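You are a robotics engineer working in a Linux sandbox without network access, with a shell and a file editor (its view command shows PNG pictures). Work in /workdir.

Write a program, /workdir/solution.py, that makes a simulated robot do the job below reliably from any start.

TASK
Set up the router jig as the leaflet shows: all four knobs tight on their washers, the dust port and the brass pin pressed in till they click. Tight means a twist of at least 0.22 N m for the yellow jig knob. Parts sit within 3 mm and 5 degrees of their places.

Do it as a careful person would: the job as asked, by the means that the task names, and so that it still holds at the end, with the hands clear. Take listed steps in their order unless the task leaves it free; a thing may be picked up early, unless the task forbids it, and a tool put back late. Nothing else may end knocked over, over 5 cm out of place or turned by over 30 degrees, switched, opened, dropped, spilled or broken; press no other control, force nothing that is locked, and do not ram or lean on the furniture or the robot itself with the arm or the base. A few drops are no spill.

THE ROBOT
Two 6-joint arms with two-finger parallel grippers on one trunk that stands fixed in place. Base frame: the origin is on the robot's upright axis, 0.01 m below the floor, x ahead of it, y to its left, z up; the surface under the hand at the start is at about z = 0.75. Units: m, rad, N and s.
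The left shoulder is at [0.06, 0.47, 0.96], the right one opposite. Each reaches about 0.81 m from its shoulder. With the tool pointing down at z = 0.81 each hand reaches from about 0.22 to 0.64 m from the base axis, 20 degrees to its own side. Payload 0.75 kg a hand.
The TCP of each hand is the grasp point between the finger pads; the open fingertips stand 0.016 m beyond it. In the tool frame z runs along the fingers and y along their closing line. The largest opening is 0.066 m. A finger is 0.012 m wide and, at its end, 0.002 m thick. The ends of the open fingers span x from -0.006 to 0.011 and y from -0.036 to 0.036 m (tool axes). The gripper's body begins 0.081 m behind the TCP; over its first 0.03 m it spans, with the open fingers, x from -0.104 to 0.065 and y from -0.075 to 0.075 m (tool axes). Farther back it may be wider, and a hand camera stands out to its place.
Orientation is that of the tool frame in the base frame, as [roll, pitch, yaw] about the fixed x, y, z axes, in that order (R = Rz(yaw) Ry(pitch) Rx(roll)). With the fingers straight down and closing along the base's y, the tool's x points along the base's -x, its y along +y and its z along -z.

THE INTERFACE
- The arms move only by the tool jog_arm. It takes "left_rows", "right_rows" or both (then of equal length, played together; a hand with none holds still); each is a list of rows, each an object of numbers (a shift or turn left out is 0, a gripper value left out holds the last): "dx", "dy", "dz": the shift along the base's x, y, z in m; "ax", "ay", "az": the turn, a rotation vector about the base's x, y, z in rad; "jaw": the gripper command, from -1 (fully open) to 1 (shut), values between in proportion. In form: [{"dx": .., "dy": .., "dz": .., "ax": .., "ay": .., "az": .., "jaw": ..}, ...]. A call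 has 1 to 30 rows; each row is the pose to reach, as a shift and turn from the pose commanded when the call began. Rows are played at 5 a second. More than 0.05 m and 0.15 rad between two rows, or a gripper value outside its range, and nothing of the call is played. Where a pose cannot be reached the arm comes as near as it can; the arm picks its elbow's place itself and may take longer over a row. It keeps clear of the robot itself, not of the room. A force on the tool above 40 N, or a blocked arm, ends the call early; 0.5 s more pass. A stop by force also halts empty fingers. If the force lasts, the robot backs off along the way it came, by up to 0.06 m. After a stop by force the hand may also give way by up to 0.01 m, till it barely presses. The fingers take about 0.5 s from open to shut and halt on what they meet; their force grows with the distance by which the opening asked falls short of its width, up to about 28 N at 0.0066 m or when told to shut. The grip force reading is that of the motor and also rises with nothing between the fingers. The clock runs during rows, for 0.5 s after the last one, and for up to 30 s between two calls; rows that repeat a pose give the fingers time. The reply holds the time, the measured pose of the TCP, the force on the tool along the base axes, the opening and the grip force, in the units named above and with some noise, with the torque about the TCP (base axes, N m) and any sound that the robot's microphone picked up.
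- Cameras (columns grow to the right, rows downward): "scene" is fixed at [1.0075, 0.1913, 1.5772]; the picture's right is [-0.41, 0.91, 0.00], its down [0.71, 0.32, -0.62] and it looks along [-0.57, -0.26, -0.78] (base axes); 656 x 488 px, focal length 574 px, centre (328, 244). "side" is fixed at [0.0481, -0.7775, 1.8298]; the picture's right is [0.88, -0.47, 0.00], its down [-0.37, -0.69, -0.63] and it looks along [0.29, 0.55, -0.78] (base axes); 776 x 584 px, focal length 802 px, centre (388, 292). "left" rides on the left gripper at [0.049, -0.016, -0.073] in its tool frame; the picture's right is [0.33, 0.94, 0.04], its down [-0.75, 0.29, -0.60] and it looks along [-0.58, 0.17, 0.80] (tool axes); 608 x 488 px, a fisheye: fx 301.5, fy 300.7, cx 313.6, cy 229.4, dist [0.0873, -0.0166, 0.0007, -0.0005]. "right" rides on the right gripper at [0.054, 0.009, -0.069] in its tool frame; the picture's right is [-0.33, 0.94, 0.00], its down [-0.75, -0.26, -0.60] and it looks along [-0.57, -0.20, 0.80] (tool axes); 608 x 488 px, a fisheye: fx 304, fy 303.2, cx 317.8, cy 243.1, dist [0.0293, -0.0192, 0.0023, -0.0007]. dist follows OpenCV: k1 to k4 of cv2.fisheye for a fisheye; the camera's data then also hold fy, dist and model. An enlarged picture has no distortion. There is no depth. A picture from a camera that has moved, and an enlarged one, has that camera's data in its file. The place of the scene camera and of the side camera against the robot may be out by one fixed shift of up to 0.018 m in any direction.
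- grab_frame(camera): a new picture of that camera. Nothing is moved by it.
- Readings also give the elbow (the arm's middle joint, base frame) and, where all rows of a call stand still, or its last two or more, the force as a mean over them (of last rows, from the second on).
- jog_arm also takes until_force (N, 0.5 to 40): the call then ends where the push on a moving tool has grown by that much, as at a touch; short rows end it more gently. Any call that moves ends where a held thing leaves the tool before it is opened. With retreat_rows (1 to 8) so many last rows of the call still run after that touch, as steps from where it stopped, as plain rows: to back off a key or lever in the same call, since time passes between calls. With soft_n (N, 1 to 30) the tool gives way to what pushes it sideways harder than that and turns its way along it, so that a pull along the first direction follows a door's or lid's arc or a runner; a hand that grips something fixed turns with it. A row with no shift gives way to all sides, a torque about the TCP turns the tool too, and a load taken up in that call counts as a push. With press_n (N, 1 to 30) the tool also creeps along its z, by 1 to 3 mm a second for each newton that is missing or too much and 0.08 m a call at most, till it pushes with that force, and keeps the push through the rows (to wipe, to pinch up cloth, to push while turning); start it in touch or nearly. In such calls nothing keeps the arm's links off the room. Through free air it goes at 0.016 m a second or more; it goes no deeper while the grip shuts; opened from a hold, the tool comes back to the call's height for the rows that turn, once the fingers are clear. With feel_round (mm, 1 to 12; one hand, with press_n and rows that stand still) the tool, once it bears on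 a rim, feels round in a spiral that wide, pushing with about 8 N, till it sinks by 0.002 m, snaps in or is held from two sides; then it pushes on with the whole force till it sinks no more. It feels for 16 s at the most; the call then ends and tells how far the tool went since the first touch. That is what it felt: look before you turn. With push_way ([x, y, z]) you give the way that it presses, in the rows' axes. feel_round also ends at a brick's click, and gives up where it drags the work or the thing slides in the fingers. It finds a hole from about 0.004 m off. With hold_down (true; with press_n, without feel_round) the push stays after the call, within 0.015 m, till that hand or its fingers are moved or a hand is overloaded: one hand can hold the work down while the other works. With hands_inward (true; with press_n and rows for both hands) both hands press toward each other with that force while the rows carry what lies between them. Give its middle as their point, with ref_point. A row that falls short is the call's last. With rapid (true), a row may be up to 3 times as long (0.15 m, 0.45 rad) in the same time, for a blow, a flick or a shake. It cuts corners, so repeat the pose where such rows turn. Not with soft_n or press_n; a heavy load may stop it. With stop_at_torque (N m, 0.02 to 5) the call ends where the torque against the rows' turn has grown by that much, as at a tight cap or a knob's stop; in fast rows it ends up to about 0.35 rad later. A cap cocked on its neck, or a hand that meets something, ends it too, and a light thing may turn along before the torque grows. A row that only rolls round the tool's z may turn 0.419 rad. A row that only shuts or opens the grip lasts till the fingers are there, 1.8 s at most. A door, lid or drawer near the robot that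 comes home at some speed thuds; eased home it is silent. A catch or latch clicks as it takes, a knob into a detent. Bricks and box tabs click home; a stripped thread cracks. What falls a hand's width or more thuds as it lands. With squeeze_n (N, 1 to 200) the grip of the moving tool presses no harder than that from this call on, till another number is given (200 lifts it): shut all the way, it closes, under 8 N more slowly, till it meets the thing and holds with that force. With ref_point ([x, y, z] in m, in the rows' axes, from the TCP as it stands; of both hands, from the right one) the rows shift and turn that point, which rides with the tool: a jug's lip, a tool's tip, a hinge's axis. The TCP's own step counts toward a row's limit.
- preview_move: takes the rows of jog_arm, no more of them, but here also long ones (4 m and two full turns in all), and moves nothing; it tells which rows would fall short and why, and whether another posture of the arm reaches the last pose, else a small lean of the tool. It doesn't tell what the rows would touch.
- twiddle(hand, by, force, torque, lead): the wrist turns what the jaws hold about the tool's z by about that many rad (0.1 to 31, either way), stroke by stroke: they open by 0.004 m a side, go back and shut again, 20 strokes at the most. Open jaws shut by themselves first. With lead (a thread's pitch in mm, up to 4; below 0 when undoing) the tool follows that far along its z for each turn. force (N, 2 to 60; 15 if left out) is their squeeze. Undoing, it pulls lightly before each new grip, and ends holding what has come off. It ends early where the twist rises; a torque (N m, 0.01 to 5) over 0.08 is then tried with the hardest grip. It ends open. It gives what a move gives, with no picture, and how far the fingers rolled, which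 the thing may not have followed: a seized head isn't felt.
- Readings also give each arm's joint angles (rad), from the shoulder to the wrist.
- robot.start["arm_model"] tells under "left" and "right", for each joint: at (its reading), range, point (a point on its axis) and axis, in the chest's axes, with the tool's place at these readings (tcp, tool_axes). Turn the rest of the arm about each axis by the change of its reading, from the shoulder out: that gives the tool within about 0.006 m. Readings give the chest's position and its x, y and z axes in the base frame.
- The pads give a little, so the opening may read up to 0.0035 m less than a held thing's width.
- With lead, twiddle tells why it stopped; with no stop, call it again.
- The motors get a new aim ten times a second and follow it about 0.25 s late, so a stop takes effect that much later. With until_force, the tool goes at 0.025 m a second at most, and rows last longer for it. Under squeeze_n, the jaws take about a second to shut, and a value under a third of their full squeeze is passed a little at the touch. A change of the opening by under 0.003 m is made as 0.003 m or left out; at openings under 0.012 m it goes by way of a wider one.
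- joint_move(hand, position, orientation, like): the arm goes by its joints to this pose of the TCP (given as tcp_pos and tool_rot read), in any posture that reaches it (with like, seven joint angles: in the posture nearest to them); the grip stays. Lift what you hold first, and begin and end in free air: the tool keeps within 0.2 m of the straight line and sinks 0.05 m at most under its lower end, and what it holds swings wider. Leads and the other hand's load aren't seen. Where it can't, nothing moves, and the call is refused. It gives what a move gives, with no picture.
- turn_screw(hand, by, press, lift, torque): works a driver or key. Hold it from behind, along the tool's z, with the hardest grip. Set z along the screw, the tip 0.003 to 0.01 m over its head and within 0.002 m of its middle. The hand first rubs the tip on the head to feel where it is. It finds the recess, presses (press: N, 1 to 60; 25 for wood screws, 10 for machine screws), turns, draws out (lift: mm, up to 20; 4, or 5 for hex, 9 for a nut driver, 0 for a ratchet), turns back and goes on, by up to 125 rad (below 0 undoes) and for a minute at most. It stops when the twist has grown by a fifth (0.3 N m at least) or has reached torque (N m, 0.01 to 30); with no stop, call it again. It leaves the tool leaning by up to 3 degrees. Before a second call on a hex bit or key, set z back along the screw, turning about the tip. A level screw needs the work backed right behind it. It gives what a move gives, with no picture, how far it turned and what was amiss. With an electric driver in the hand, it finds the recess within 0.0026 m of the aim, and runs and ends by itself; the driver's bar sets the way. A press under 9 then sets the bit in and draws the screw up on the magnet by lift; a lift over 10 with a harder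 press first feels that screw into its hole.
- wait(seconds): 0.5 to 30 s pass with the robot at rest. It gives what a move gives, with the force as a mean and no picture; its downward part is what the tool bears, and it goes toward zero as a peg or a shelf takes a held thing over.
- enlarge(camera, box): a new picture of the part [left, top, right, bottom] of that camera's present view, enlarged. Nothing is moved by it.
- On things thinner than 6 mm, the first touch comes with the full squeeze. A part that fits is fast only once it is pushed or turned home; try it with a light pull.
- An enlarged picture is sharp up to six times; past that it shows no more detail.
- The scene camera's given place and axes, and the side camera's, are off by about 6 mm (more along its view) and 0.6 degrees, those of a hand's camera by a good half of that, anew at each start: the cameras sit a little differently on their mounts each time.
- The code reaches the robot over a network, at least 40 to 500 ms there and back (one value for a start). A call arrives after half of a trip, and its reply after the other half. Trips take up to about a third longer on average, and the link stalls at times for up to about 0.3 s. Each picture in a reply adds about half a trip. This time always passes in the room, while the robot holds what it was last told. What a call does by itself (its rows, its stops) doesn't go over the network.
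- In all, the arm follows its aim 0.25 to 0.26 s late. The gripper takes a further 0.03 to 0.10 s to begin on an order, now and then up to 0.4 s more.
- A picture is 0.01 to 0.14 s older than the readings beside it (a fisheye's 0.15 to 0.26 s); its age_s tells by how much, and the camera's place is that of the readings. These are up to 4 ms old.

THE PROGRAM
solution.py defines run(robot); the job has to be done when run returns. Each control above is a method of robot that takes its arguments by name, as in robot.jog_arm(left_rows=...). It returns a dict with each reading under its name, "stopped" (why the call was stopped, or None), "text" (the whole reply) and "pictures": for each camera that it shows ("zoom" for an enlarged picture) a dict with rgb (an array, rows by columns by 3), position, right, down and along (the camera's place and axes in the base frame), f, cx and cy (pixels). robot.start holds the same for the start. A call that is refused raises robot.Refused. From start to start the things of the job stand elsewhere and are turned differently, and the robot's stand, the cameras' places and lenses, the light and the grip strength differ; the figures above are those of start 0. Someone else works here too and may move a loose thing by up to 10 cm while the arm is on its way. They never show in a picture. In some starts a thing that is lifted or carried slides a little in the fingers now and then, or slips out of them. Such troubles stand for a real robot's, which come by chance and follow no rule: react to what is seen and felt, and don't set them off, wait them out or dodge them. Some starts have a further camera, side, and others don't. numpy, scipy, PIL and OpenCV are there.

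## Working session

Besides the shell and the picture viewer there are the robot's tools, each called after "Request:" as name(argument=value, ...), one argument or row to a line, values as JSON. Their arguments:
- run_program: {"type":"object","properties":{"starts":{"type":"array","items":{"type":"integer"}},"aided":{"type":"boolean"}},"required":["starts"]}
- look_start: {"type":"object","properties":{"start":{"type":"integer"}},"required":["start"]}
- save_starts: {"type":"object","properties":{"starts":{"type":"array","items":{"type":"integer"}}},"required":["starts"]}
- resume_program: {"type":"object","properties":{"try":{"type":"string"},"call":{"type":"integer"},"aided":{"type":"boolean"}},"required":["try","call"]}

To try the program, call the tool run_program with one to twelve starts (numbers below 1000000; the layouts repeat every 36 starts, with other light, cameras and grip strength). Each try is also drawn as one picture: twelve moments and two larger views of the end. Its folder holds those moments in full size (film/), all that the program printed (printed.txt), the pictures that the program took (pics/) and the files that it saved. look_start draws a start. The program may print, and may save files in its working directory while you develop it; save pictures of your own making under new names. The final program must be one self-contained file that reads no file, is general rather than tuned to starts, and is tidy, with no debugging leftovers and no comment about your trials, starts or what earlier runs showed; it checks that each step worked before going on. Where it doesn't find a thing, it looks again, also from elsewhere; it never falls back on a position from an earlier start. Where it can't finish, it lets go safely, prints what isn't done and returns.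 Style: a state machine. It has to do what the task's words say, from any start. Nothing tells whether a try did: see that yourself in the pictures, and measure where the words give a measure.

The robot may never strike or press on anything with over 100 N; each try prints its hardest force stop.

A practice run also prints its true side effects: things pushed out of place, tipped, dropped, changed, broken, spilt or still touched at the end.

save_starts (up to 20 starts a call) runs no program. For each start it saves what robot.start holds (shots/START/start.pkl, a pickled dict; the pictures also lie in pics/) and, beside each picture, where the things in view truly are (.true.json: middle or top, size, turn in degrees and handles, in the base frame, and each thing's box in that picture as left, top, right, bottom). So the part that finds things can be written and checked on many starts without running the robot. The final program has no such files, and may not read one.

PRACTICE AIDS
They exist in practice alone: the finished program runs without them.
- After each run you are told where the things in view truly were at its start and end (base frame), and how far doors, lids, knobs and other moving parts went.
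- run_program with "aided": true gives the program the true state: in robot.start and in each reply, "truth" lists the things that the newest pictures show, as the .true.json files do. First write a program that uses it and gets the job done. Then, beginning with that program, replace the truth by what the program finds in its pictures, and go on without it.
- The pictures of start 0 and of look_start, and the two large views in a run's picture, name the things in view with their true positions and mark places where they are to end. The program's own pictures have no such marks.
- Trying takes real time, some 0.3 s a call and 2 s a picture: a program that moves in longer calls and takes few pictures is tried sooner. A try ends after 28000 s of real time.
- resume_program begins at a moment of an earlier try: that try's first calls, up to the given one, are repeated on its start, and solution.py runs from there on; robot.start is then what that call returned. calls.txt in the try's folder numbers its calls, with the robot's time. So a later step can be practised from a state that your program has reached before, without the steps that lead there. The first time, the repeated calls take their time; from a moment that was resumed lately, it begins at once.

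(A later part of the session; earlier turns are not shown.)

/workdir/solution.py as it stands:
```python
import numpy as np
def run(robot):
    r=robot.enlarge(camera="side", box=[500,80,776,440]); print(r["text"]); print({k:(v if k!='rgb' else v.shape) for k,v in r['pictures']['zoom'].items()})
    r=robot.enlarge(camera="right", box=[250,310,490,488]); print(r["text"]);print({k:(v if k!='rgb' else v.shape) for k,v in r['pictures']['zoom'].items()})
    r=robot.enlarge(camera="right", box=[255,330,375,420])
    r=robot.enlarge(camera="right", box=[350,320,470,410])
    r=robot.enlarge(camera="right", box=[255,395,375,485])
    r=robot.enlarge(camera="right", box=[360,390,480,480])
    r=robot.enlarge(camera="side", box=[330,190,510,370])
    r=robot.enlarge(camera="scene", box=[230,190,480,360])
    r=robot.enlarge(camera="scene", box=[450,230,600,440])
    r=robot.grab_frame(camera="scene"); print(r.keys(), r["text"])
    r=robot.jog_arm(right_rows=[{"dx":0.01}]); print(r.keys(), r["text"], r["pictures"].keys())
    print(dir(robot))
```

View /workdir/tmp/s1.png

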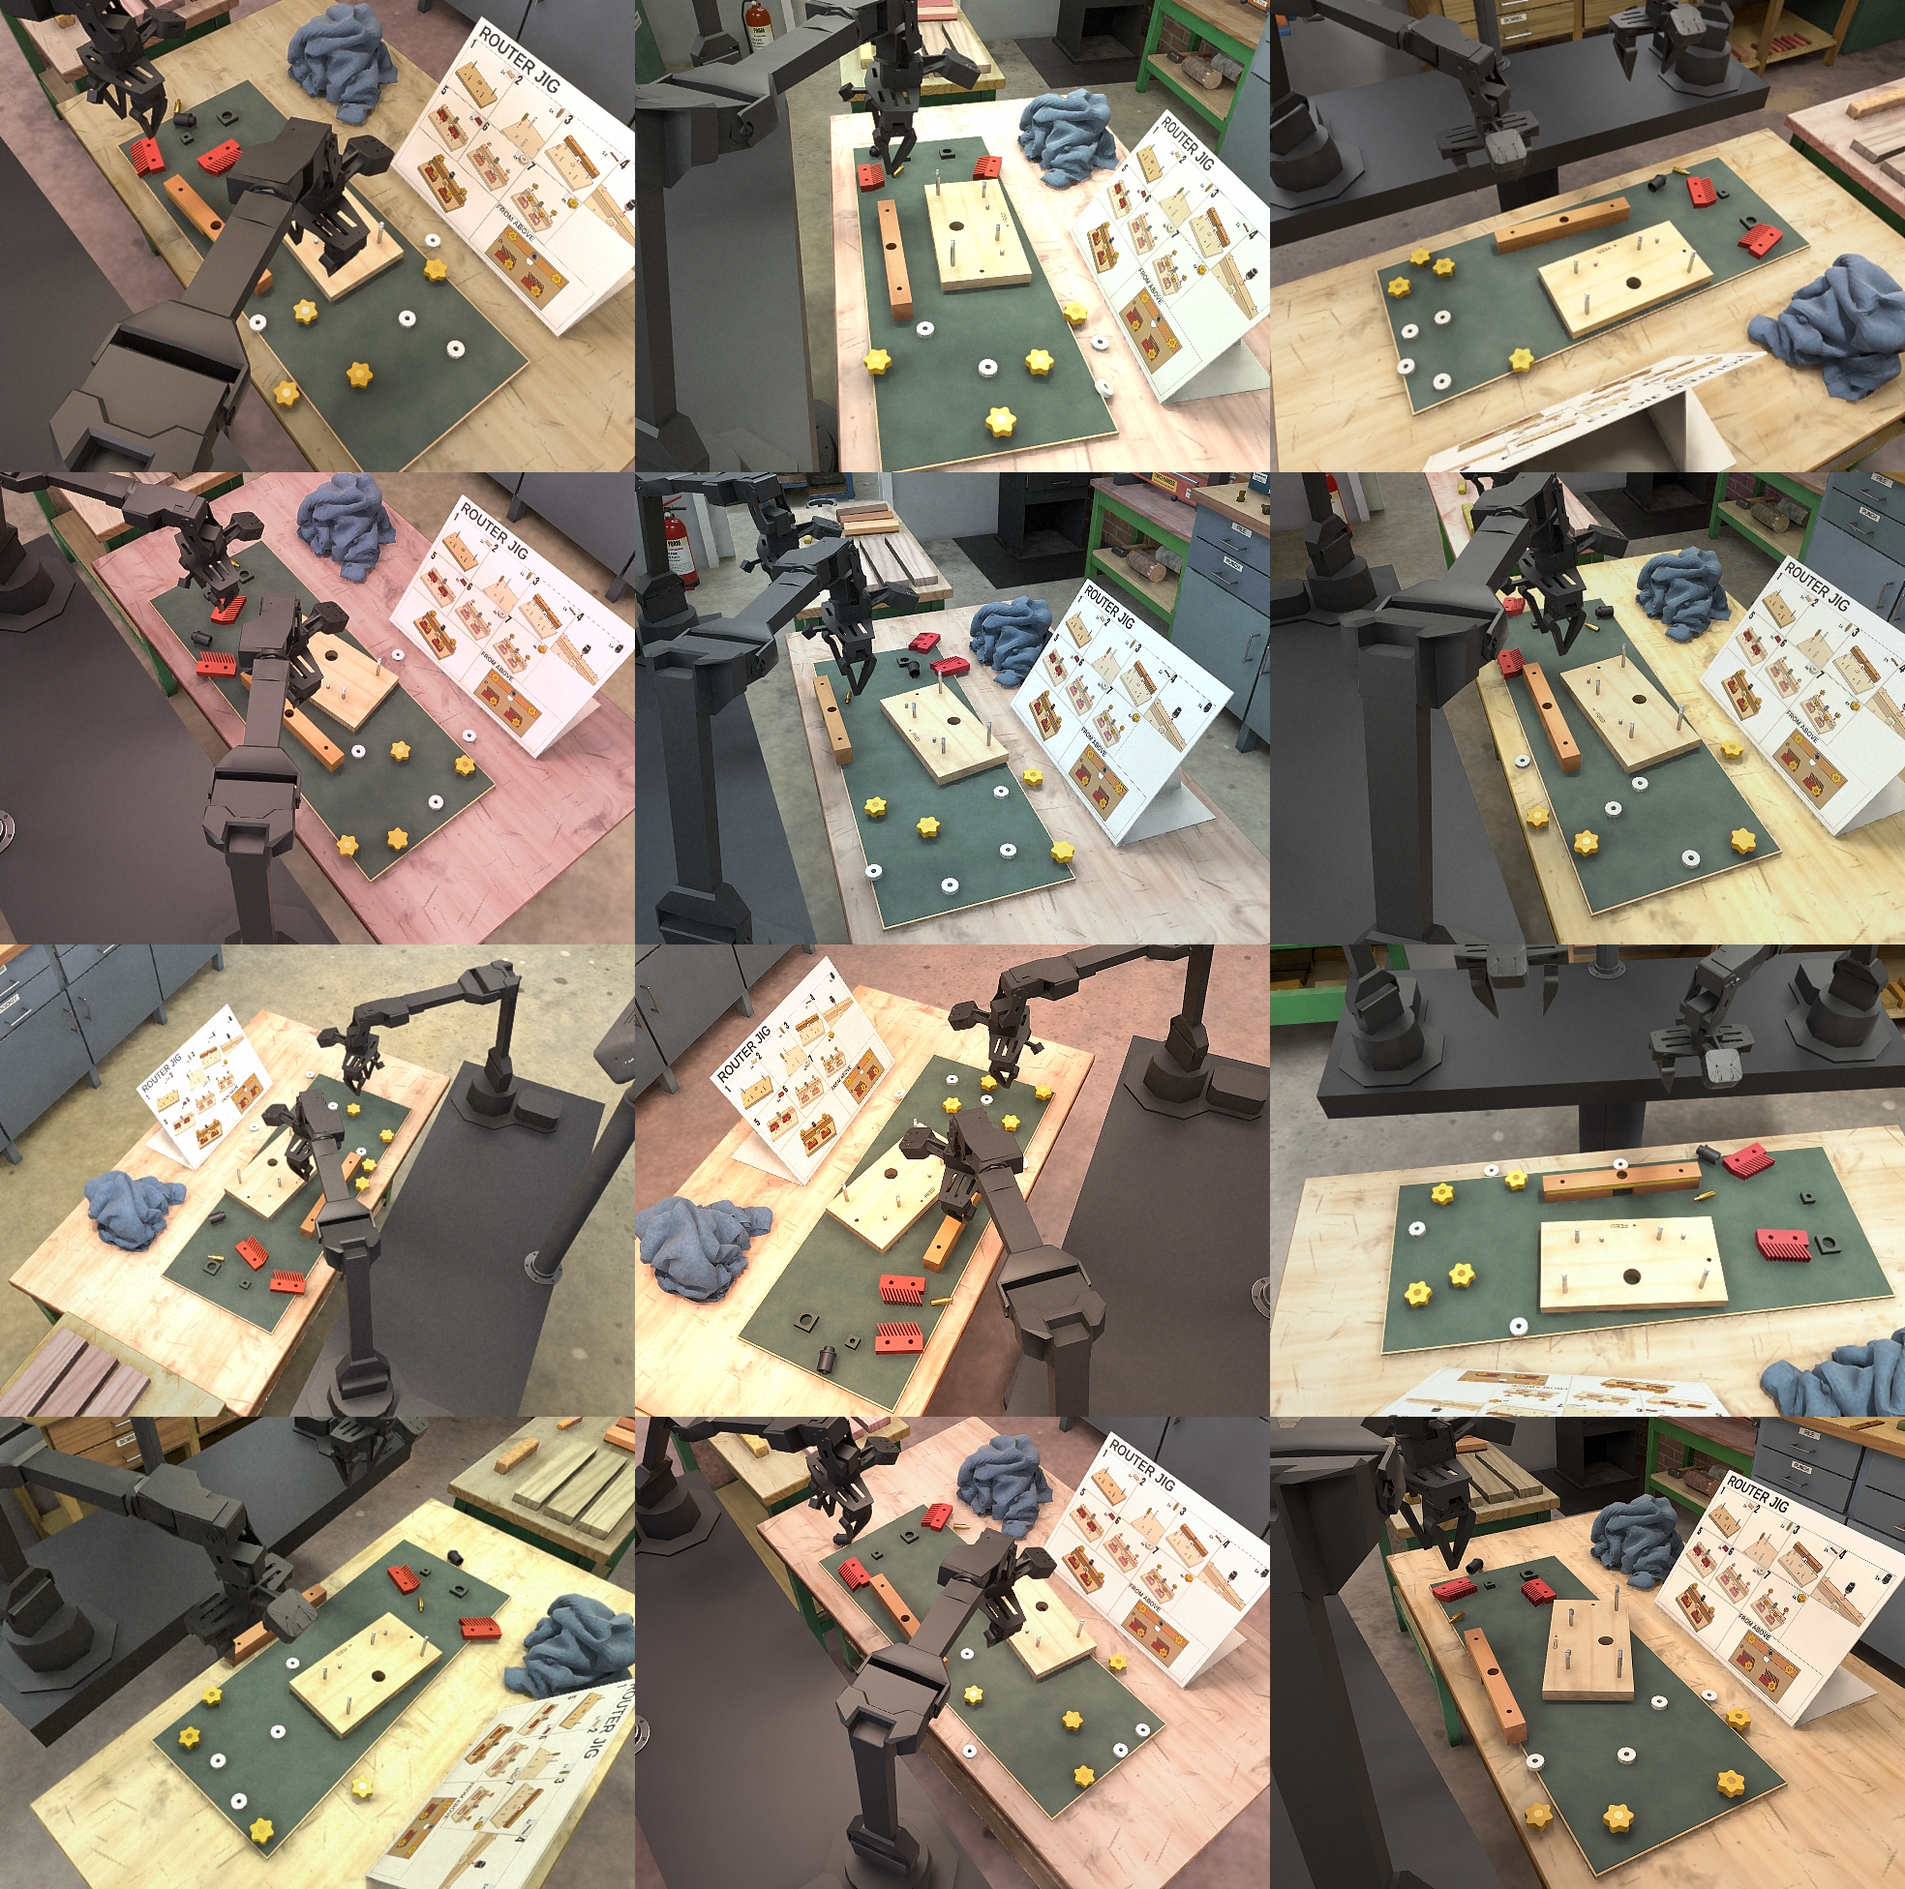

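View /workdir/tmp/s2.png

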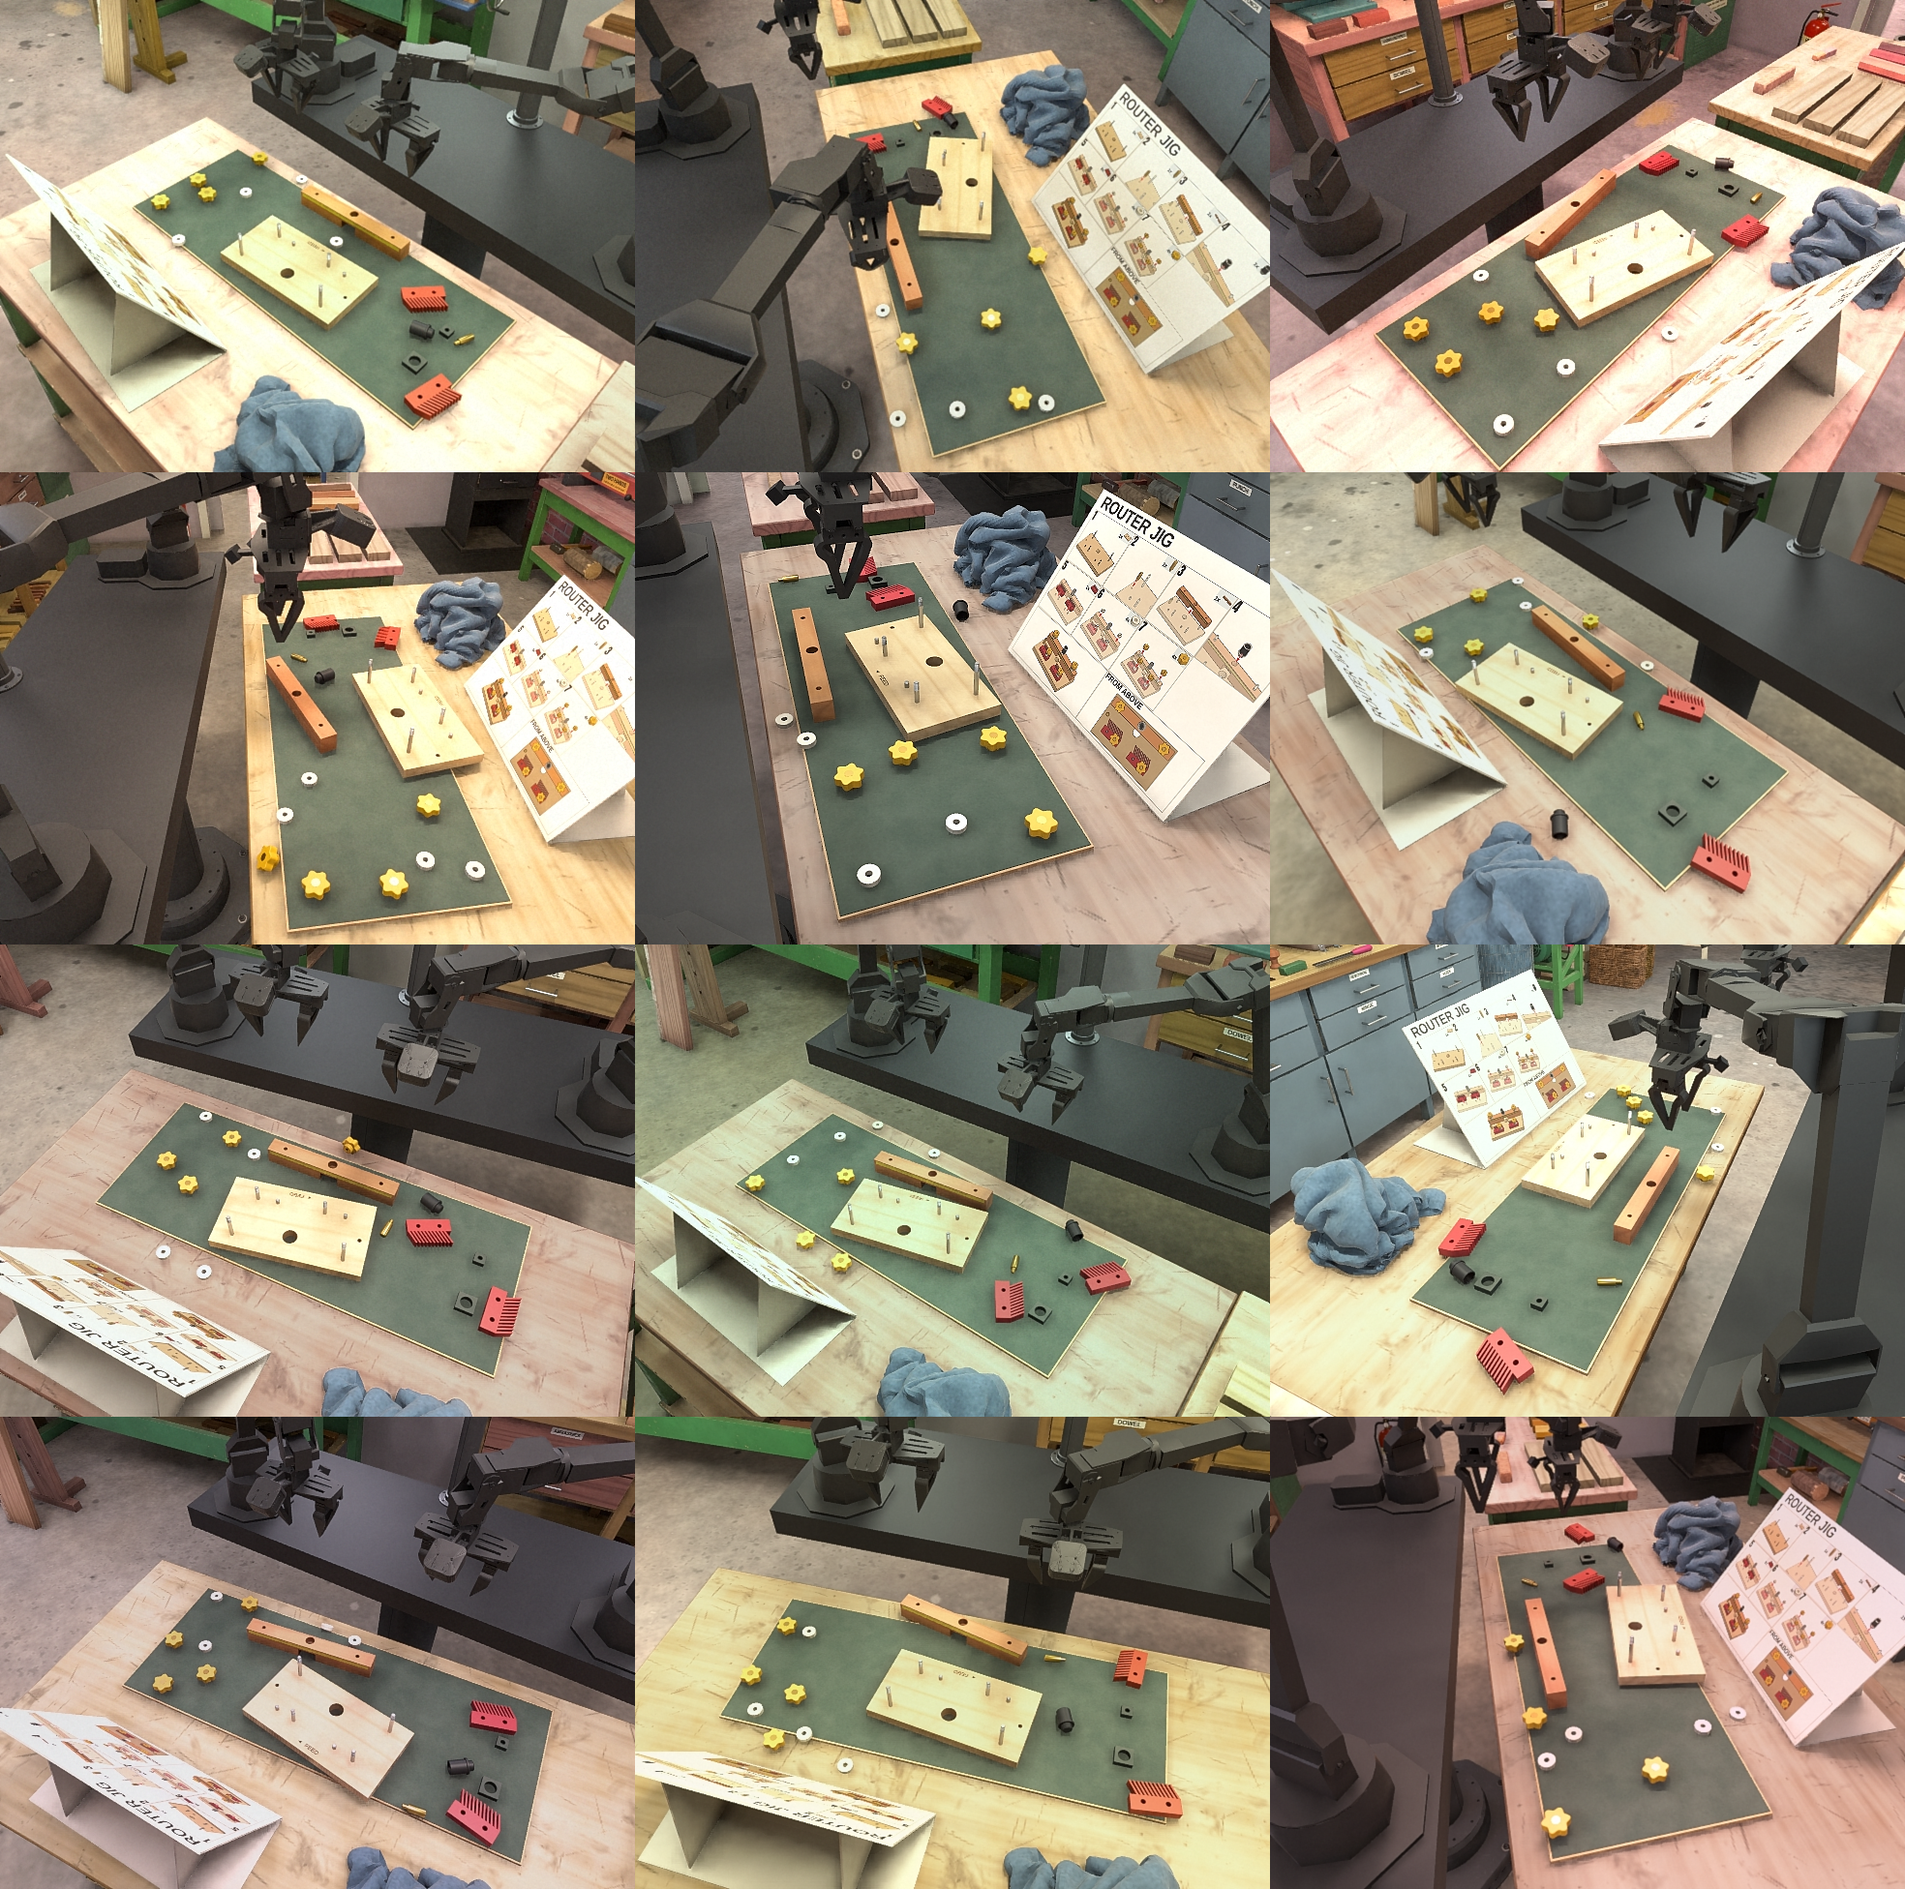

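```bash
cd /workdir; mkdir -p src exp
cat > exp/head.py <<'E'
import numpy as np, time, pickle, os
from scipy.spatial.transform import Rotation as Rot
def rot(v): return Rot.from_rotvec(v).as_matrix()
def rv(R): return Rot.from_matrix(R).as_rotvec()
DOWN=np.diag([-1.,1,-1])
class A:
    def __init__(s,robot,h):
        s.r=robot;s.h=h;s.last=robot.start
        s.cp=s.p.copy();s.cR=s.R.copy();s.jaw=-1
    @property
    def p(s): return np.array(s.last[s.h+'_tcp_pos'])
    @property
    def R(s): return Rot.from_euler('xyz',s.last[s.h+'_tool_rot']).as_matrix()
    @property
    def F(s): return np.array(s.last[s.h+'_wrist_force'])
    def go(s,p,R=None,step=0.03,jaw=None,hold=0,**kw):
        R=s.cR if R is None else R
        d=np.array(p)-s.cp; w=rv(R@s.cR.T)
        n=int(max(1,np.ceil(np.linalg.norm(d)/step),np.ceil(np.linalg.norm(w)/0.12)))
        if n+hold>30:
            s.go(s.cp+d/2,rot(w/2)@s.cR,step,jaw,**kw); return s.go(p,R,step,jaw,hold,**kw)
        rows=[]
        for i in list(range(1,n+1))+[n]*hold:
            r=dict(zip(['dx','dy','dz','ax','ay','az'],[float(x) for x in np.r_[d,w]*i/n]))
            if jaw is not None: r['jaw']=jaw
            rows.append(r)
        s.last=s.r.jog_arm(**{s.h+'_rows':rows},**kw)
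        s.cp=np.array(p,float);s.cR=R
        if s.last['stopped']: print('STOP',s.last['stopped']); s.cp=s.p.copy(); s.cR=s.R.copy()
        return s.last
    def err(s): return np.round((s.p-s.cp)*1e3,1), np.round(np.degrees(rv(s.R@s.cR.T)),2)
def ori(yaw=0,lean=0,az=None):
    "tool down, turned by yaw about z; lean: fingers swing toward azimuth az (default yaw)"
    az=yaw if az is None else az
    return rot(np.radians(lean)*np.array([np.sin(np.radians(az)),-np.cos(np.radians(az)),0]))@rot([0,0,np.radians(yaw)])@DOWN
LOG=[]
def shot(a,mag=1.0,c=(304,244),tag=''):
    if mag==0: r=a.r.grab_frame(camera=a.h); p=r['pictures'][a.h]
    else:
        hw=244/mag
        r=a.r.enlarge(camera=a.h,box=[int(c[0]-hw),int(c[1]-hw),int(c[0]+hw),int(c[1]+hw)]); p=r['pictures']['zoom']
    LOG.append(dict(tag=tag,hand=a.h,pic=p,read={k:v for k,v in a.last.items() if k not in('pictures','text')},truth=r.get('truth'),cp=a.cp.copy(),cR=a.cR.copy()))
    return p
def save(): pickle.dump(LOG,open('log.pkl','wb'))
E
cat > exp/e1.py <<'E'
def run(robot):
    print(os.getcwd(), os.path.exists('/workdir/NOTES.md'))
    L=A(robot,'left');R=A(robot,'right')
    t=time.time()
    L.go([0.3,0.35,1.0])
    R.go([0.42,-0.12,0.93],ori(20),hold=2); print(R.err(),R.F,time.time()-t)
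    for ax in range(3):
        p0=R.cp.copy()
        for k in list(range(1,9))+list(range(7,-9,-1))+list(range(-7,1)):
            p=p0.copy();p[ax]+=k*0.001
            R.go(p); print(ax,k,np.round((R.p-p0)*1e3,1),R.err()[1],R.F,R.last['right_joint angles'])
    print(time.time()-t)
    p=shot(R,1.0);print(p['rgb'].shape,p['f'],p['cx'],p['cy'],time.time()-t)
    p=shot(R,0);print(time.time()-t)
    p=shot(R,2.0);print(p['rgb'].shape,p['f'],p['cx'],p['cy'],time.time()-t)
    p=shot(R,6.0);print(p['rgb'].shape,p['f'],p['cx'],p['cy'],time.time()-t)
    R.go(R.cp,jaw=1,hold=3); print(R.last['text'])
    p=shot(R,2.0)
    save()
E
cat exp/head.py exp/e1.py > solution.py
```

```text
(no output)
```

Request:
run_program(
  starts=[0],
  aided=true,
)

```text
start 0: the program ran to its end; ended at 83 s after 104 calls; force stops 0; side effects: none; picture: runs/004_start0/film.png
truly, at the start (base frame, m): router jig base middle [0.492, -0.027, 0.799], turned -95.0 degrees; beech jig fence middle [0.345, 0.025, 0.778], turned -88.0 degrees; red feather comb middle [0.602, 0.259, 0.767], turned -141.0 degrees; red feather comb middle [0.409, 0.227, 0.767], turned 50.0 degrees; thick nylon washer middle [0.568, -0.207, 0.763], turned -71.0 degrees; thick nylon washer middle [0.255, -0.225, 0.754], turned -123.0 degrees; thick nylon washer middle [0.634, -0.077, 0.754], turned 143.0 degrees; thick nylon washer middle [0.322, -0.361, 0.763], turned 116.0 degrees; yellow jig knob middle [0.514, -0.353, 0.77], turned -177.0 degrees; yellow jig knob middle [0.597, -0.388, 0.76], turned 30.0 degrees; yellow jig knob middle [0.384, -0.254, 0.77], turned -170.0 degrees; yellow jig knob middle [0.461, -0.231, 0.77], turned 97.0 degrees; dust port middle [0.493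, 0.358, 0.772], turned 10.0 degrees; brass starting pin middle [0.313, 0.233, 0.765], turned 108.0 degrees; router jig parts board middle [0.441, -0.023, 0.76], turned -95.0 degrees
truly, at the end (base frame, m): router jig base middle [0.492, -0.027, 0.799], turned -95.0 degrees; beech jig fence middle [0.345, 0.025, 0.778], turned -88.0 degrees; red feather comb middle [0.602, 0.259, 0.767], turned -141.0 degrees; red feather comb middle [0.409, 0.227, 0.767], turned 50.0 degrees; thick nylon washer middle [0.568, -0.207, 0.763], turned -71.0 degrees; thick nylon washer middle [0.255, -0.225, 0.754], turned -123.0 degrees; thick nylon washer middle [0.634, -0.077, 0.754], turned 143.0 degrees; thick nylon washer middle [0.322, -0.361, 0.763], turned 116.0 degrees; yellow jig knob middle [0.514, -0.353, 0.77], turned -177.0 degrees; yellow jig knob middle [0.597, -0.388, 0.76], turned 30.0 degrees; yellow jig knob middle [0.384, -0.254, 0.77], turned -170.0 degrees; yellow jig knob middle [0.461, -0.231, 0.77], turned 97.0 degrees; dust port middle [0.493, 0.358, 0.772], turned 10.0 degrees; brass starting pin middle [0.313, 0.233, 0.765], turned 108.0 degrees; router jig parts board middle [0.441, -0.023, 0.76], turned -95.0 degrees; router jig leaflet middle [0.777, -0.225, 0.884], turned -100.0 degrees
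23, 0.014, 1.377, 0.41]
2 -3 [-1.1 -2.5 -8.2] [0.04 0.99 0.03] [5.3 6.1 0.7] [0.764, 0.555, 0.0, 1.225, 0.014, 1.375, 0.41]
2 -4 [-1.1 -2.2 -8.3] [0.15 1.03 0.03] [4.8 4.  1.5] [0.764, 0.555, 0.0, 1.225, 0.014, 1.374, 0.41]
2 -5 [-0.9 -2.  -8.5] [ 0.19  0.92 -0.03] [4.2 2.6 2.8] [0.764, 0.555, 0.0, 1.225, 0.014, 1.372, 0.41]
2 -6 [-0.9 -2.  -8.5] [ 0.19  0.92 -0.03] [5.  4.2 1.7] [0.764, 0.555, 0.0, 1.225, 0.014, 1.372, 0.41]
2 -7 [-0.5 -1.8 -9.1] [ 0.35  0.8  -0.03] [2.6 3.9 1.7] [0.764, 0.555, 0.0, 1.229, 0.014, 1.365, 0.41]
2 -8 [-0.5 -1.8 -9.1] [ 0.35  0.8  -0.03] [3.5 3.8 1.8] [0.764, 0.555, 0.0, 1.229, 0.014, 1.365, 0.41]
2 -7 [-0.5 -1.8 -9.1] [ 0.35  0.8  -0.03] [3.1 4.1 1.7] [0.764, 0.555, 0.0, 1.229, 0.014, 1.365, 0.41]
2 -6 [-0.6 -1.9 -9.3] [ 0.35  0.8  -0.03] [3.7 3.2 0.2] [0.764, 0.555, 0.0, 1.229, 0.014, 1.365, 0.41]
2 -5 [-0.6 -1.9 -9.3] [ 0.35  0.8  -0.03] [3.4 3.3 1. ] [0.764, 0.555, 0.0, 1.229, 0.014, 1.365, 0.41]
2 -4 [-0.6 -1.9 -9.3] [ 0.35  0.8  -0.03] [ 1.2  1.8 -1.1] [0.764, 0.555, 0.0, 1.229, 0.014, 1.365, 0.41]
2 -3 [-1.  -2.3 -9.3] [0.19 0.92 0.03] [ 0.5  0.  -0.9] [0.764, 0.555, 0.0, 1.229, 0.014, 1.368, 0.41]
2 -2 [-1.7 -2.8 -9.1] [0.06 1.12 0.03] [-2.8 -3.5 -2.5] [0.764, 0.555, 0.0, 1.229, 0.014, 1.374, 0.41]
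2 -1 [-2.  -3.  -8.9] [-0.07  1.13  0.03] [-3.8 -4.  -3.2] [0.764, 0.555, 0.0, 1.227, 0.014, 1.375, 0.41]
2 0 [-2.2 -3.3 -8.7] [-0.15  1.35 -0.03] [-4.5 -3.4 -3. ] [0.764, 0.555, 0.0, 1.227, 0.014, 1.379, 0.41]
51.43314862251282
(608, 608, 3) 141.7 303.8 303.8 52.64249563217163
53.867892026901245
(608, 608, 3) 669.4 341.6 301.3 54.82250642776489
(608, 608, 3) 2238.3 411.8 300.8 55.74118494987488
clock: 82.4
left_tcp_pos: [0.3009, 0.3499, 1.0005]
left_tool_rot: [3.131, -0.017, -3.142]
left_wrist_force: [6.6, -3.0, 1.8]
left_mean force: [6.12, -3.84, 2.58]
left_moment: [0.06, 0.18, 0.02]
left_grip_width: 0.066
left_grasp_force: 0.1
left_joint angles: [0.464, -0.26, 0.0, 2.049, 0.0, 1.374, 0.463]
left_elbow: [0.042, 0.479, 1.265]
right_tcp_pos: [0.4177, -0.1231, 0.9212]
right_tool_rot: [3.14, -0.021, -2.791]
right_wrist_force: [-0.3, -2.1, -2.5]
right_mean force: [-1.54, -2.13, -2.35]
right_moment: [0.15, -0.1, 0.0]
right_grip_width: 0.0
right_grasp_force: 21.9
right_joint angles: [0.766, 0.555, 0.0, 1.227, 0.01, 1.379, 0.412]
right_elbow: [0.21, -0.3252, 1.1839]
right joints allow a turn about the tool's z of: [2.618, -3.316]
chest position: [0.0, -0.0001, 0.96]
chest axes: [[1.0, 0.0, 0.0], [0.0, 1.0, 0.0], [0.0, 0.0, 1.0]]
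```

```bash
cd /workdir; head -92 runs/004_start0/printed.txt | cut -c1-130; ls runs/004_start0; python3 -c "
from PIL import Image
import glob
fs=sorted(glob.glob('runs/004_start0/pics/00[1-9]*.png'));print(fs)
W=Image.new('RGB',(608*3,608*2))
for i,f in enumerate(fs): W.paste(Image.open(f),((i%3)*608,(i//3)*608))
W.save('tmp/a.png')"
```

```text
/workdir/runs/004_start0 True
(array([-3.8, -1.9,  0.4]), array([0.23, 0.81, 0.03])) [-6.7 -6.6 -0.8] 2.7949421405792236
0 1 [-2.4 -2.   0.9] [0.37 0.75 0.03] [-7.6 -7.2 -0.7] [0.766, 0.541, 0.0, 1.218, 0.014, 1.389, 0.414]
0 2 [-1.5 -2.4  1.1] [ 0.39  0.69 -0.03] [-7.8 -7.  -0.6] [0.764, 0.541, 0.0, 1.218, 0.014, 1.389, 0.412]
0 3 [ 0.7 -2.   1.4] [ 0.54  0.62 -0.03] [-8.3 -6.7 -1.1] [0.763, 0.545, 0.0, 1.21, 0.014, 1.389, 0.41]
0 4 [ 1.9 -2.   0.8] [ 0.54  0.62 -0.03] [-7.8 -7.8 -2.4] [0.761, 0.548, 0.0, 1.206, 0.014, 1.389, 0.408]
0 5 [ 3.3 -2.1  0.7] [ 0.54  0.62 -0.03] [-8.1 -6.9 -2. ] [0.759, 0.552, 0.0, 1.199, 0.014, 1.393, 0.407]
0 6 [ 4.6 -2.2  0.1] [ 0.54  0.62 -0.03] [-8.8 -7.6 -1.4] [0.757, 0.557, 0.0, 1.194, 0.014, 1.393, 0.405]
0 7 [ 5.  -1.9  0.6] [ 0.54  0.62 -0.03] [-8.5 -7.  -2.3] [0.756, 0.559, 0.0, 1.189, 0.014, 1.396, 0.405]
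0 8 [ 5.3 -2.2  0.5] [ 0.49  0.6  -0.09] [-8.3 -7.1 -2.3] [0.756, 0.559, 0.0, 1.189, 0.014, 1.396, 0.403]
0 7 [ 5.5 -2.   0.6] [ 0.49  0.6  -0.09] [-4.7 -5.  -0.4] [0.756, 0.56, 0.0, 1.187, 0.014, 1.398, 0.403]
0 6 [ 5.5 -2.   0.6] [ 0.49  0.6  -0.09] [0.5 0.3 1.8] [0.756, 0.56, 0.0, 1.187, 0.014, 1.398, 0.403]
0 5 [ 5.5 -2.   0.6] [ 0.49  0.6  -0.09] [-0.9 -0.9  0.4] [0.756, 0.56, 0.0, 1.187, 0.014, 1.398, 0.403]
0 4 [ 5.3 -2.2  0.3] [ 0.43  0.58 -0.09] [3.1 2.4 2.7] [0.756, 0.559, 0.0, 1.187, 0.014, 1.398, 0.403]
0 3 [ 4.2 -3.3 -2. ] [ 0.19  0.92 -0.03] [3.7 3.9 2.2] [0.756, 0.559, 0.0, 1.196, 0.014, 1.396, 0.403]
0 2 [ 3.2 -3.  -2.6] [ 0.15  1.03 -0.03] [3.1 4.2 2.3] [0.757, 0.559, 0.0, 1.199, 0.014, 1.395, 0.405]
0 1 [ 0.1 -2.6 -7.1] [-0.02  1.15  0.03] [6.5 4.9 1.9] [0.763, 0.559, 0.0, 1.213, 0.014, 1.386, 0.408]
0 0 [-1.  -1.5 -7.5] [-0.02  1.15  0.03] [6.2 5.6 1.2] [0.764, 0.559, 0.0, 1.215, 0.014, 1.384, 0.412]
0 -1 [-1.7 -2.2 -8.8] [-0.18  1.27 -0.03] [7.1 6.1 1.9] [0.764, 0.559, 0.0, 1.22, 0.014, 1.382, 0.412]
0 -2 [-2.9 -2.3 -9.8] [-0.3   1.42  0.08] [6.9 6.2 0.5] [0.766, 0.559, 0.0, 1.223, 0.014, 1.381, 0.412]
0 -3 [ -3.7  -2.2 -10.8] [-0.32  1.47  0.08] [7.9 7.2 0.5] [0.768, 0.559, 0.0, 1.227, 0.014, 1.381, 0.414]
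0 -4 [ -4.7  -2.6 -12.3] [-0.5   1.65  0.09] [8.  7.1 1.5] [0.768, 0.559, 0.0, 1.232, 0.014, 1.377, 0.415]
0 -5 [ -5.2  -2.5 -12.8] [-0.5   1.65  0.09] [7.9 8.  1. ] [0.77, 0.559, 0.0, 1.234, 0.014, 1.377, 0.415]
0 -6 [ -6.7  -3.  -14. ] [-0.72  1.87  0.09] [ 8.3  7.5 -0.3] [0.771, 0.559, 0.0, 1.239, 0.014, 1.377, 0.417]
0 -7 [ -7.9  -2.1 -14.3] [-0.66  1.89  0.03] [ 9.2  8.3 -0.6] [0.773, 0.557, 0.0, 1.243, 0.014, 1.375, 0.421]
0 -8 [ -8.5  -2.7 -14.1] [-0.66  1.89  0.03] [8.7 8.2 0.2] [0.775, 0.553, 0.0, 1.248, 0.014, 1.372, 0.421]
0 -7 [ -8.6  -2.6 -14.3] [-0.68  1.76  0.03] [ 8.5  7.6 -0.5] [0.775, 0.552, 0.0, 1.251, 0.014, 1.37, 0.421]
0 -6 [ -8.6  -2.6 -14.3] [-0.68  1.76  0.03] [ 2.1  1.8 -2.5] [0.775, 0.552, 0.0, 1.25, 0.014, 1.37, 0.421]
0 -5 [ -8.6  -2.6 -14.3] [-0.68  1.76  0.03] [ 2.3  2.  -2.8] [0.775, 0.552, 0.0, 1.25, 0.014, 1.37, 0.421]
0 -4 [ -7.6  -2.3 -13.1] [-0.48  1.59  0.03] [-2.1 -2.  -3.9] [0.773, 0.552, 0.0, 1.246, 0.014, 1.37, 0.421]
0 -3 [ -7.6  -2.3 -13.1] [-0.48  1.59  0.03] [-2.  -1.7 -4.6] [0.773, 0.552, 0.0, 1.246, 0.014, 1.37, 0.421]
0 -2 [ -6.2  -1.7 -11.1] [-0.34  1.52  0.03] [-3.3 -2.8 -3.3] [0.771, 0.553, 0.0, 1.237, 0.014, 1.374, 0.419]
0 -1 [ -5.3  -1.5 -10.1] [-0.26  1.31 -0.03] [-3.1 -3.5 -3.1] [0.771, 0.553, 0.0, 1.236, 0.014, 1.374, 0.419]
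0 0 [-4.3 -1.8 -9.1] [-0.11  1.24 -0.03] [-4.2 -3.8 -3.2] [0.768, 0.553, 0.0, 1.23, 0.014, 1.375, 0.415]
1 1 [-3.  -1.  -6.3] [ 0.02  1.04 -0.03] [-3.4 -4.3 -3. ] [0.768, 0.553, 0.0, 1.223, 0.014, 1.381, 0.415]
1 2 [-2.5 -0.4 -5.8] [ 0.17  0.98 -0.03] [-4.2 -5.1 -2.7] [0.768, 0.553, 0.0, 1.22, 0.014, 1.381, 0.415]
1 3 [-2.5 -0.4 -5.8] [ 0.19  0.92 -0.03] [-4.1 -5.4 -2. ] [0.768, 0.553, 0.0, 1.22, 0.014, 1.381, 0.415]
1 4 [-1.7  1.  -3.4] [0.37 0.75 0.08] [-5.8 -6.4 -2.7] [0.77, 0.553, 0.0, 1.211, 0.014, 1.384, 0.415]
1 5 [-1.1  2.7 -0.6] [0.58 0.52 0.09] [-7.7 -6.4 -2.8] [0.771, 0.553, 0.0, 1.203, 0.014, 1.388, 0.417]
1 6 [-1.   2.7 -0.4] [0.58 0.52 0.09] [-7.9 -6.7 -2.4] [0.771, 0.553, 0.0, 1.201, 0.014, 1.388, 0.417]
1 7 [-1.5  4.5  0.6] [0.67 0.43 0.03] [-7.3 -7.  -2.4] [0.773, 0.553, 0.0, 1.196, 0.014, 1.389, 0.421]
1 8 [-2.   5.3  0.8] [0.67 0.43 0.03] [-7.6 -7.2 -2.1] [0.777, 0.555, 0.0, 1.194, 0.014, 1.391, 0.424]
1 7 [-2.1  5.4  0.8] [0.67 0.43 0.03] [-6.  -5.5 -0.8] [0.777, 0.555, 0.0, 1.194, 0.014, 1.391, 0.424]
1 6 [-2.1  5.4  0.8] [0.67 0.43 0.03] [-3.3 -2.6  0.1] [0.777, 0.555, 0.0, 1.194, 0.014, 1.391, 0.424]
1 5 [-1.9  5.2  0.8] [0.67 0.43 0.03] [-2.3 -1.1 -0.3] [0.777, 0.555, 0.0, 1.194, 0.014, 1.391, 0.424]
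1 4 [-2.   4.3  0.1] [ 0.58  0.52 -0.03] [3.1 3.7 1.7] [0.775, 0.555, 0.0, 1.196, 0.014, 1.391, 0.422]
1 3 [-2.3  3.  -1.4] [ 0.37  0.75 -0.03] [4.4 4.3 2.6] [0.773, 0.555, 0.0, 1.201, 0.014, 1.391, 0.421]
1 2 [-2.6  1.4 -3.3] [ 0.19  0.92 -0.03] [4.9 4.9 1.5] [0.771, 0.555, 0.0, 1.208, 0.014, 1.389, 0.419]
1 1 [-2.2  0.3 -4.7] [ 0.15  1.03 -0.03] [3.9 4.7 1. ] [0.77, 0.555, 0.0, 1.213, 0.014, 1.386, 0.417]
1 0 [-2.3  0.  -5. ] [ 0.04  0.99 -0.03] [4.8 5.2 1. ] [0.77, 0.555, 0.0, 1.215, 0.014, 1.386, 0.415]
1 -1 [-2.  -1.3 -6.3] [0.04 1.17 0.03] [6.  6.3 2.6] [0.766, 0.555, 0.0, 1.218, 0.014, 1.384, 0.414]
1 -2 [-2.7 -2.2 -7.8] [-0.11  1.24 -0.03] [6.  5.7 1.2] [0.766, 0.555, 0.0, 1.223, 0.014, 1.382, 0.414]
1 -3 [ -2.9  -4.3 -10.1] [-0.32  1.47 -0.03] [6.2 7.3 0.6] [0.763, 0.555, 0.0, 1.23, 0.014, 1.379, 0.412]
1 -4 [ -2.5  -4.8 -10.1] [-0.32  1.47 -0.03] [5.7 6.3 0.5] [0.763, 0.555, 0.0, 1.23, 0.014, 1.379, 0.41]
1 -5 [ -2.8  -5.9 -11.4] [-0.5   1.65  0.03] [7.2 7.4 1. ] [0.761, 0.555, 0.0, 1.236, 0.014, 1.377, 0.408]
1 -6 [ -2.   -6.9 -11.6] [-0.5   1.65  0.03] [7.5 7.8 0.7] [0.759, 0.555, 0.0, 1.237, 0.014, 1.377, 0.407]
1 -7 [ -2.7  -8.4 -13.6] [-0.72  1.87 -0.08] [ 8.4  8.2 -0.4] [0.757, 0.555, 0.0, 1.244, 0.014, 1.375, 0.405]
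1 -8 [ -2.7  -8.4 -13.7] [-0.72  1.87 -0.08] [9.1 8.1 1. ] [0.757, 0.555, 0.0, 1.244, 0.014, 1.375, 0.405]
1 -7 [ -2.7  -8.4 -13.7] [-0.72  1.87 -0.08] [ 8.   8.2 -0.9] [0.757, 0.555, 0.0, 1.244, 0.014, 1.375, 0.405]
1 -6 [ -2.7  -8.4 -13.7] [-0.72  1.87 -0.08] [ 8.   7.2 -0.2] [0.757, 0.555, 0.0, 1.244, 0.014, 1.375, 0.405]
1 -5 [ -2.7  -8.4 -13.7] [-0.72  1.87 -0.08] [ 1.5  2.4 -1.7] [0.757, 0.555, 0.0, 1.244, 0.014, 1.375, 0.405]
1 -4 [ -2.5  -8.2 -13.4] [-0.69  1.82 -0.08] [-1.8 -1.8 -3.5] [0.757, 0.555, 0.0, 1.244, 0.014, 1.375, 0.405]
1 -3 [ -2.4  -7.7 -12.9] [-0.66  1.71 -0.03] [-2.4 -2.1 -3.3] [0.757, 0.555, 0.0, 1.243, 0.014, 1.375, 0.405]
1 -2 [ -3.1  -6.3 -12.6] [-0.54  1.75 -0.03] [-2.5 -2.2 -3.1] [0.761, 0.555, 0.0, 1.241, 0.014, 1.375, 0.408]
1 -1 [ -1.9  -5.2 -10.7] [-0.32  1.47 -0.03] [-1.8 -2.9 -3.4] [0.761, 0.555, 0.0, 1.234, 0.014, 1.375, 0.408]
1 0 [-2.1 -3.4 -8.9] [-0.16  1.22 -0.03] [-3.2 -3.9 -4.3] [0.764, 0.555, 0.0, 1.229, 0.014, 1.377, 0.41]
2 1 [-1.6 -2.9 -7.9] [-0.12  1.11 -0.03] [-3.9 -3.9 -3.2] [0.764, 0.555, 0.0, 1.223, 0.014, 1.379, 0.41]
2 2 [-1.8 -3.  -7.5] [-0.16  1.22 -0.03] [-4.1 -4.3 -2.8] [0.764, 0.555, 0.0, 1.223, 0.014, 1.382, 0.41]
2 3 [-1.9 -3.4 -7.3] [-0.15  1.35  0.03] [-3.5 -3.4 -3.4] [0.764, 0.555, 0.0, 1.222, 0.014, 1.386, 0.41]
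2 4 [-1.9 -3.5 -7.3] [-0.15  1.35  0.03] [-3.2 -3.  -3.1] [0.764, 0.555, 0.0, 1.222, 0.014, 1.386, 0.41]
2 5 [-2.2 -3.4 -6.6] [-0.28  1.36  0.03] [-3.6 -3.2 -3.2] [0.764, 0.555, 0.0, 1.22, 0.014, 1.389, 0.41]
2 6 [-2.1 -3.4 -5.6] [-0.28  1.36  0.03] [-2.3 -2.1 -3.2] [0.764, 0.555, 0.0, 1.216, 0.014, 1.393, 0.41]
2 7 [-2.4 -3.7 -5.4] [-0.35  1.58 -0.03] [-2.8 -2.7 -3.2] [0.764, 0.555, 0.0, 1.215, 0.014, 1.396, 0.41]
2 8 [-2.  -3.2 -3.8] [-0.32  1.47  0.08] [-2.4 -3.  -3.7] [0.764, 0.555, 0.0, 1.21, 0.014, 1.401, 0.41]
2 7 [-2.  -3.2 -3.8] [-0.32  1.47  0.08] [-2.2 -2.4 -2.4] [0.764, 0.555, 0.0, 1.21, 0.014, 1.401, 0.41]
2 6 [-2.  -3.2 -3.8] [-0.32  1.47  0.08] [-2.2 -1.7 -3. ] [0.764, 0.555, 0.0, 1.21, 0.014, 1.401, 0.41]
2 5 [-2.  -3.2 -3.8] [-0.32  1.47  0.08] [-1.2 -1.  -1.1] [0.764, 0.555, 0.0, 1.21, 0.014, 1.401, 0.41]
2 4 [-1.5 -2.7 -3.8] [-0.15  1.35  0.08] [4.6 5.3 0.9] [0.764, 0.555, 0.0, 1.21, 0.014, 1.396, 0.41]
2 3 [-1.3 -2.6 -4.8] [-0.11  1.24  0.08] [5.8 6.3 1.5] [0.764, 0.555, 0.0, 1.213, 0.014, 1.393, 0.41]
2 2 [-1.1 -2.4 -4.8] [-0.11  1.24  0.08] [5.8 5.2 1.3] [0.764, 0.555, 0.0, 1.213, 0.014, 1.391, 0.41]
2 1 [-1.  -2.2 -5.1] [-0.02  1.15 -0.03] [5.4 5.7 1.3] [0.764, 0.555, 0.0, 1.215, 0.014, 1.388, 0.41]
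2 0 [-0.8 -2.3 -5.6] [0.02 1.04 0.03] [4.6 6.3 1. ] [0.764, 0.555, 0.0, 1.216, 0.014, 1.386, 0.41]
2 -1 [-0.7 -2.2 -5.7] [0.02 1.04 0.03] [4.2 4.6 1.4] [0.764, 0.555, 0.0, 1.216, 0.014, 1.384, 0.41]
2 -2 [-1.2 -2.6 -7.7] [0.02 1.04 0.03] [5.1 5.1 1.3] [0.764, 0.555, 0.0, 1.223, 0.014, 1.377, 0.41]
2 -3 [-1.1 -2.5 -8.2] [0.04 0.99 0.03] [5.3 6.1 0.7] [0.764, 0.555, 0.0, 1.225, 0.014, 1.375, 0.41]
2 -4 [-1.1 -2.2 -8.3] [0.15 1.03 0.03] [4.8 4.  1.5] [0.764, 0.555, 0.0, 1.225, 0.014, 1.374, 0.41]
2 -5 [-0.9 -2.  -8.5] [ 0.19  0.92 -0.03] [4.2 2.6 2.8] [0.764, 0.555, 0.0, 1.225, 0.014, 1.372, 0.41]
2 -6 [-0.9 -2.  -8.5] [ 0.19  0.92 -0.03] [5.  4.2 1.7] [0.764, 0.555, 0.0, 1.225, 0.014, 1.372, 0.41]
2 -7 [-0.5 -1.8 -9.1] [ 0.35  0.8  -0.03] [2.6 3.9 1.7] [0.764, 0.555, 0.0, 1.229, 0.014, 1.365, 0.41]
2 -8 [-0.5 -1.8 -9.1] [ 0.35  0.8  -0.03] [3.5 3.8 1.8] [0.764, 0.555, 0.0, 1.229, 0.014, 1.365, 0.41]
2 -7 [-0.5 -1.8 -9.1] [ 0.35  0.8  -0.03] [3.1 4.1 1.7] [0.764, 0.555, 0.0, 1.229, 0.014, 1.365, 0.41]
2 -6 [-0.6 -1.9 -9.3] [ 0.35  0.8  -0.03] [3.7 3.2 0.2] [0.764, 0.555, 0.0, 1.229, 0.014, 1.365, 0.41]
calls.txt
film
film.png
log.pkl
pics
printed.txt
solution.py
[]
```

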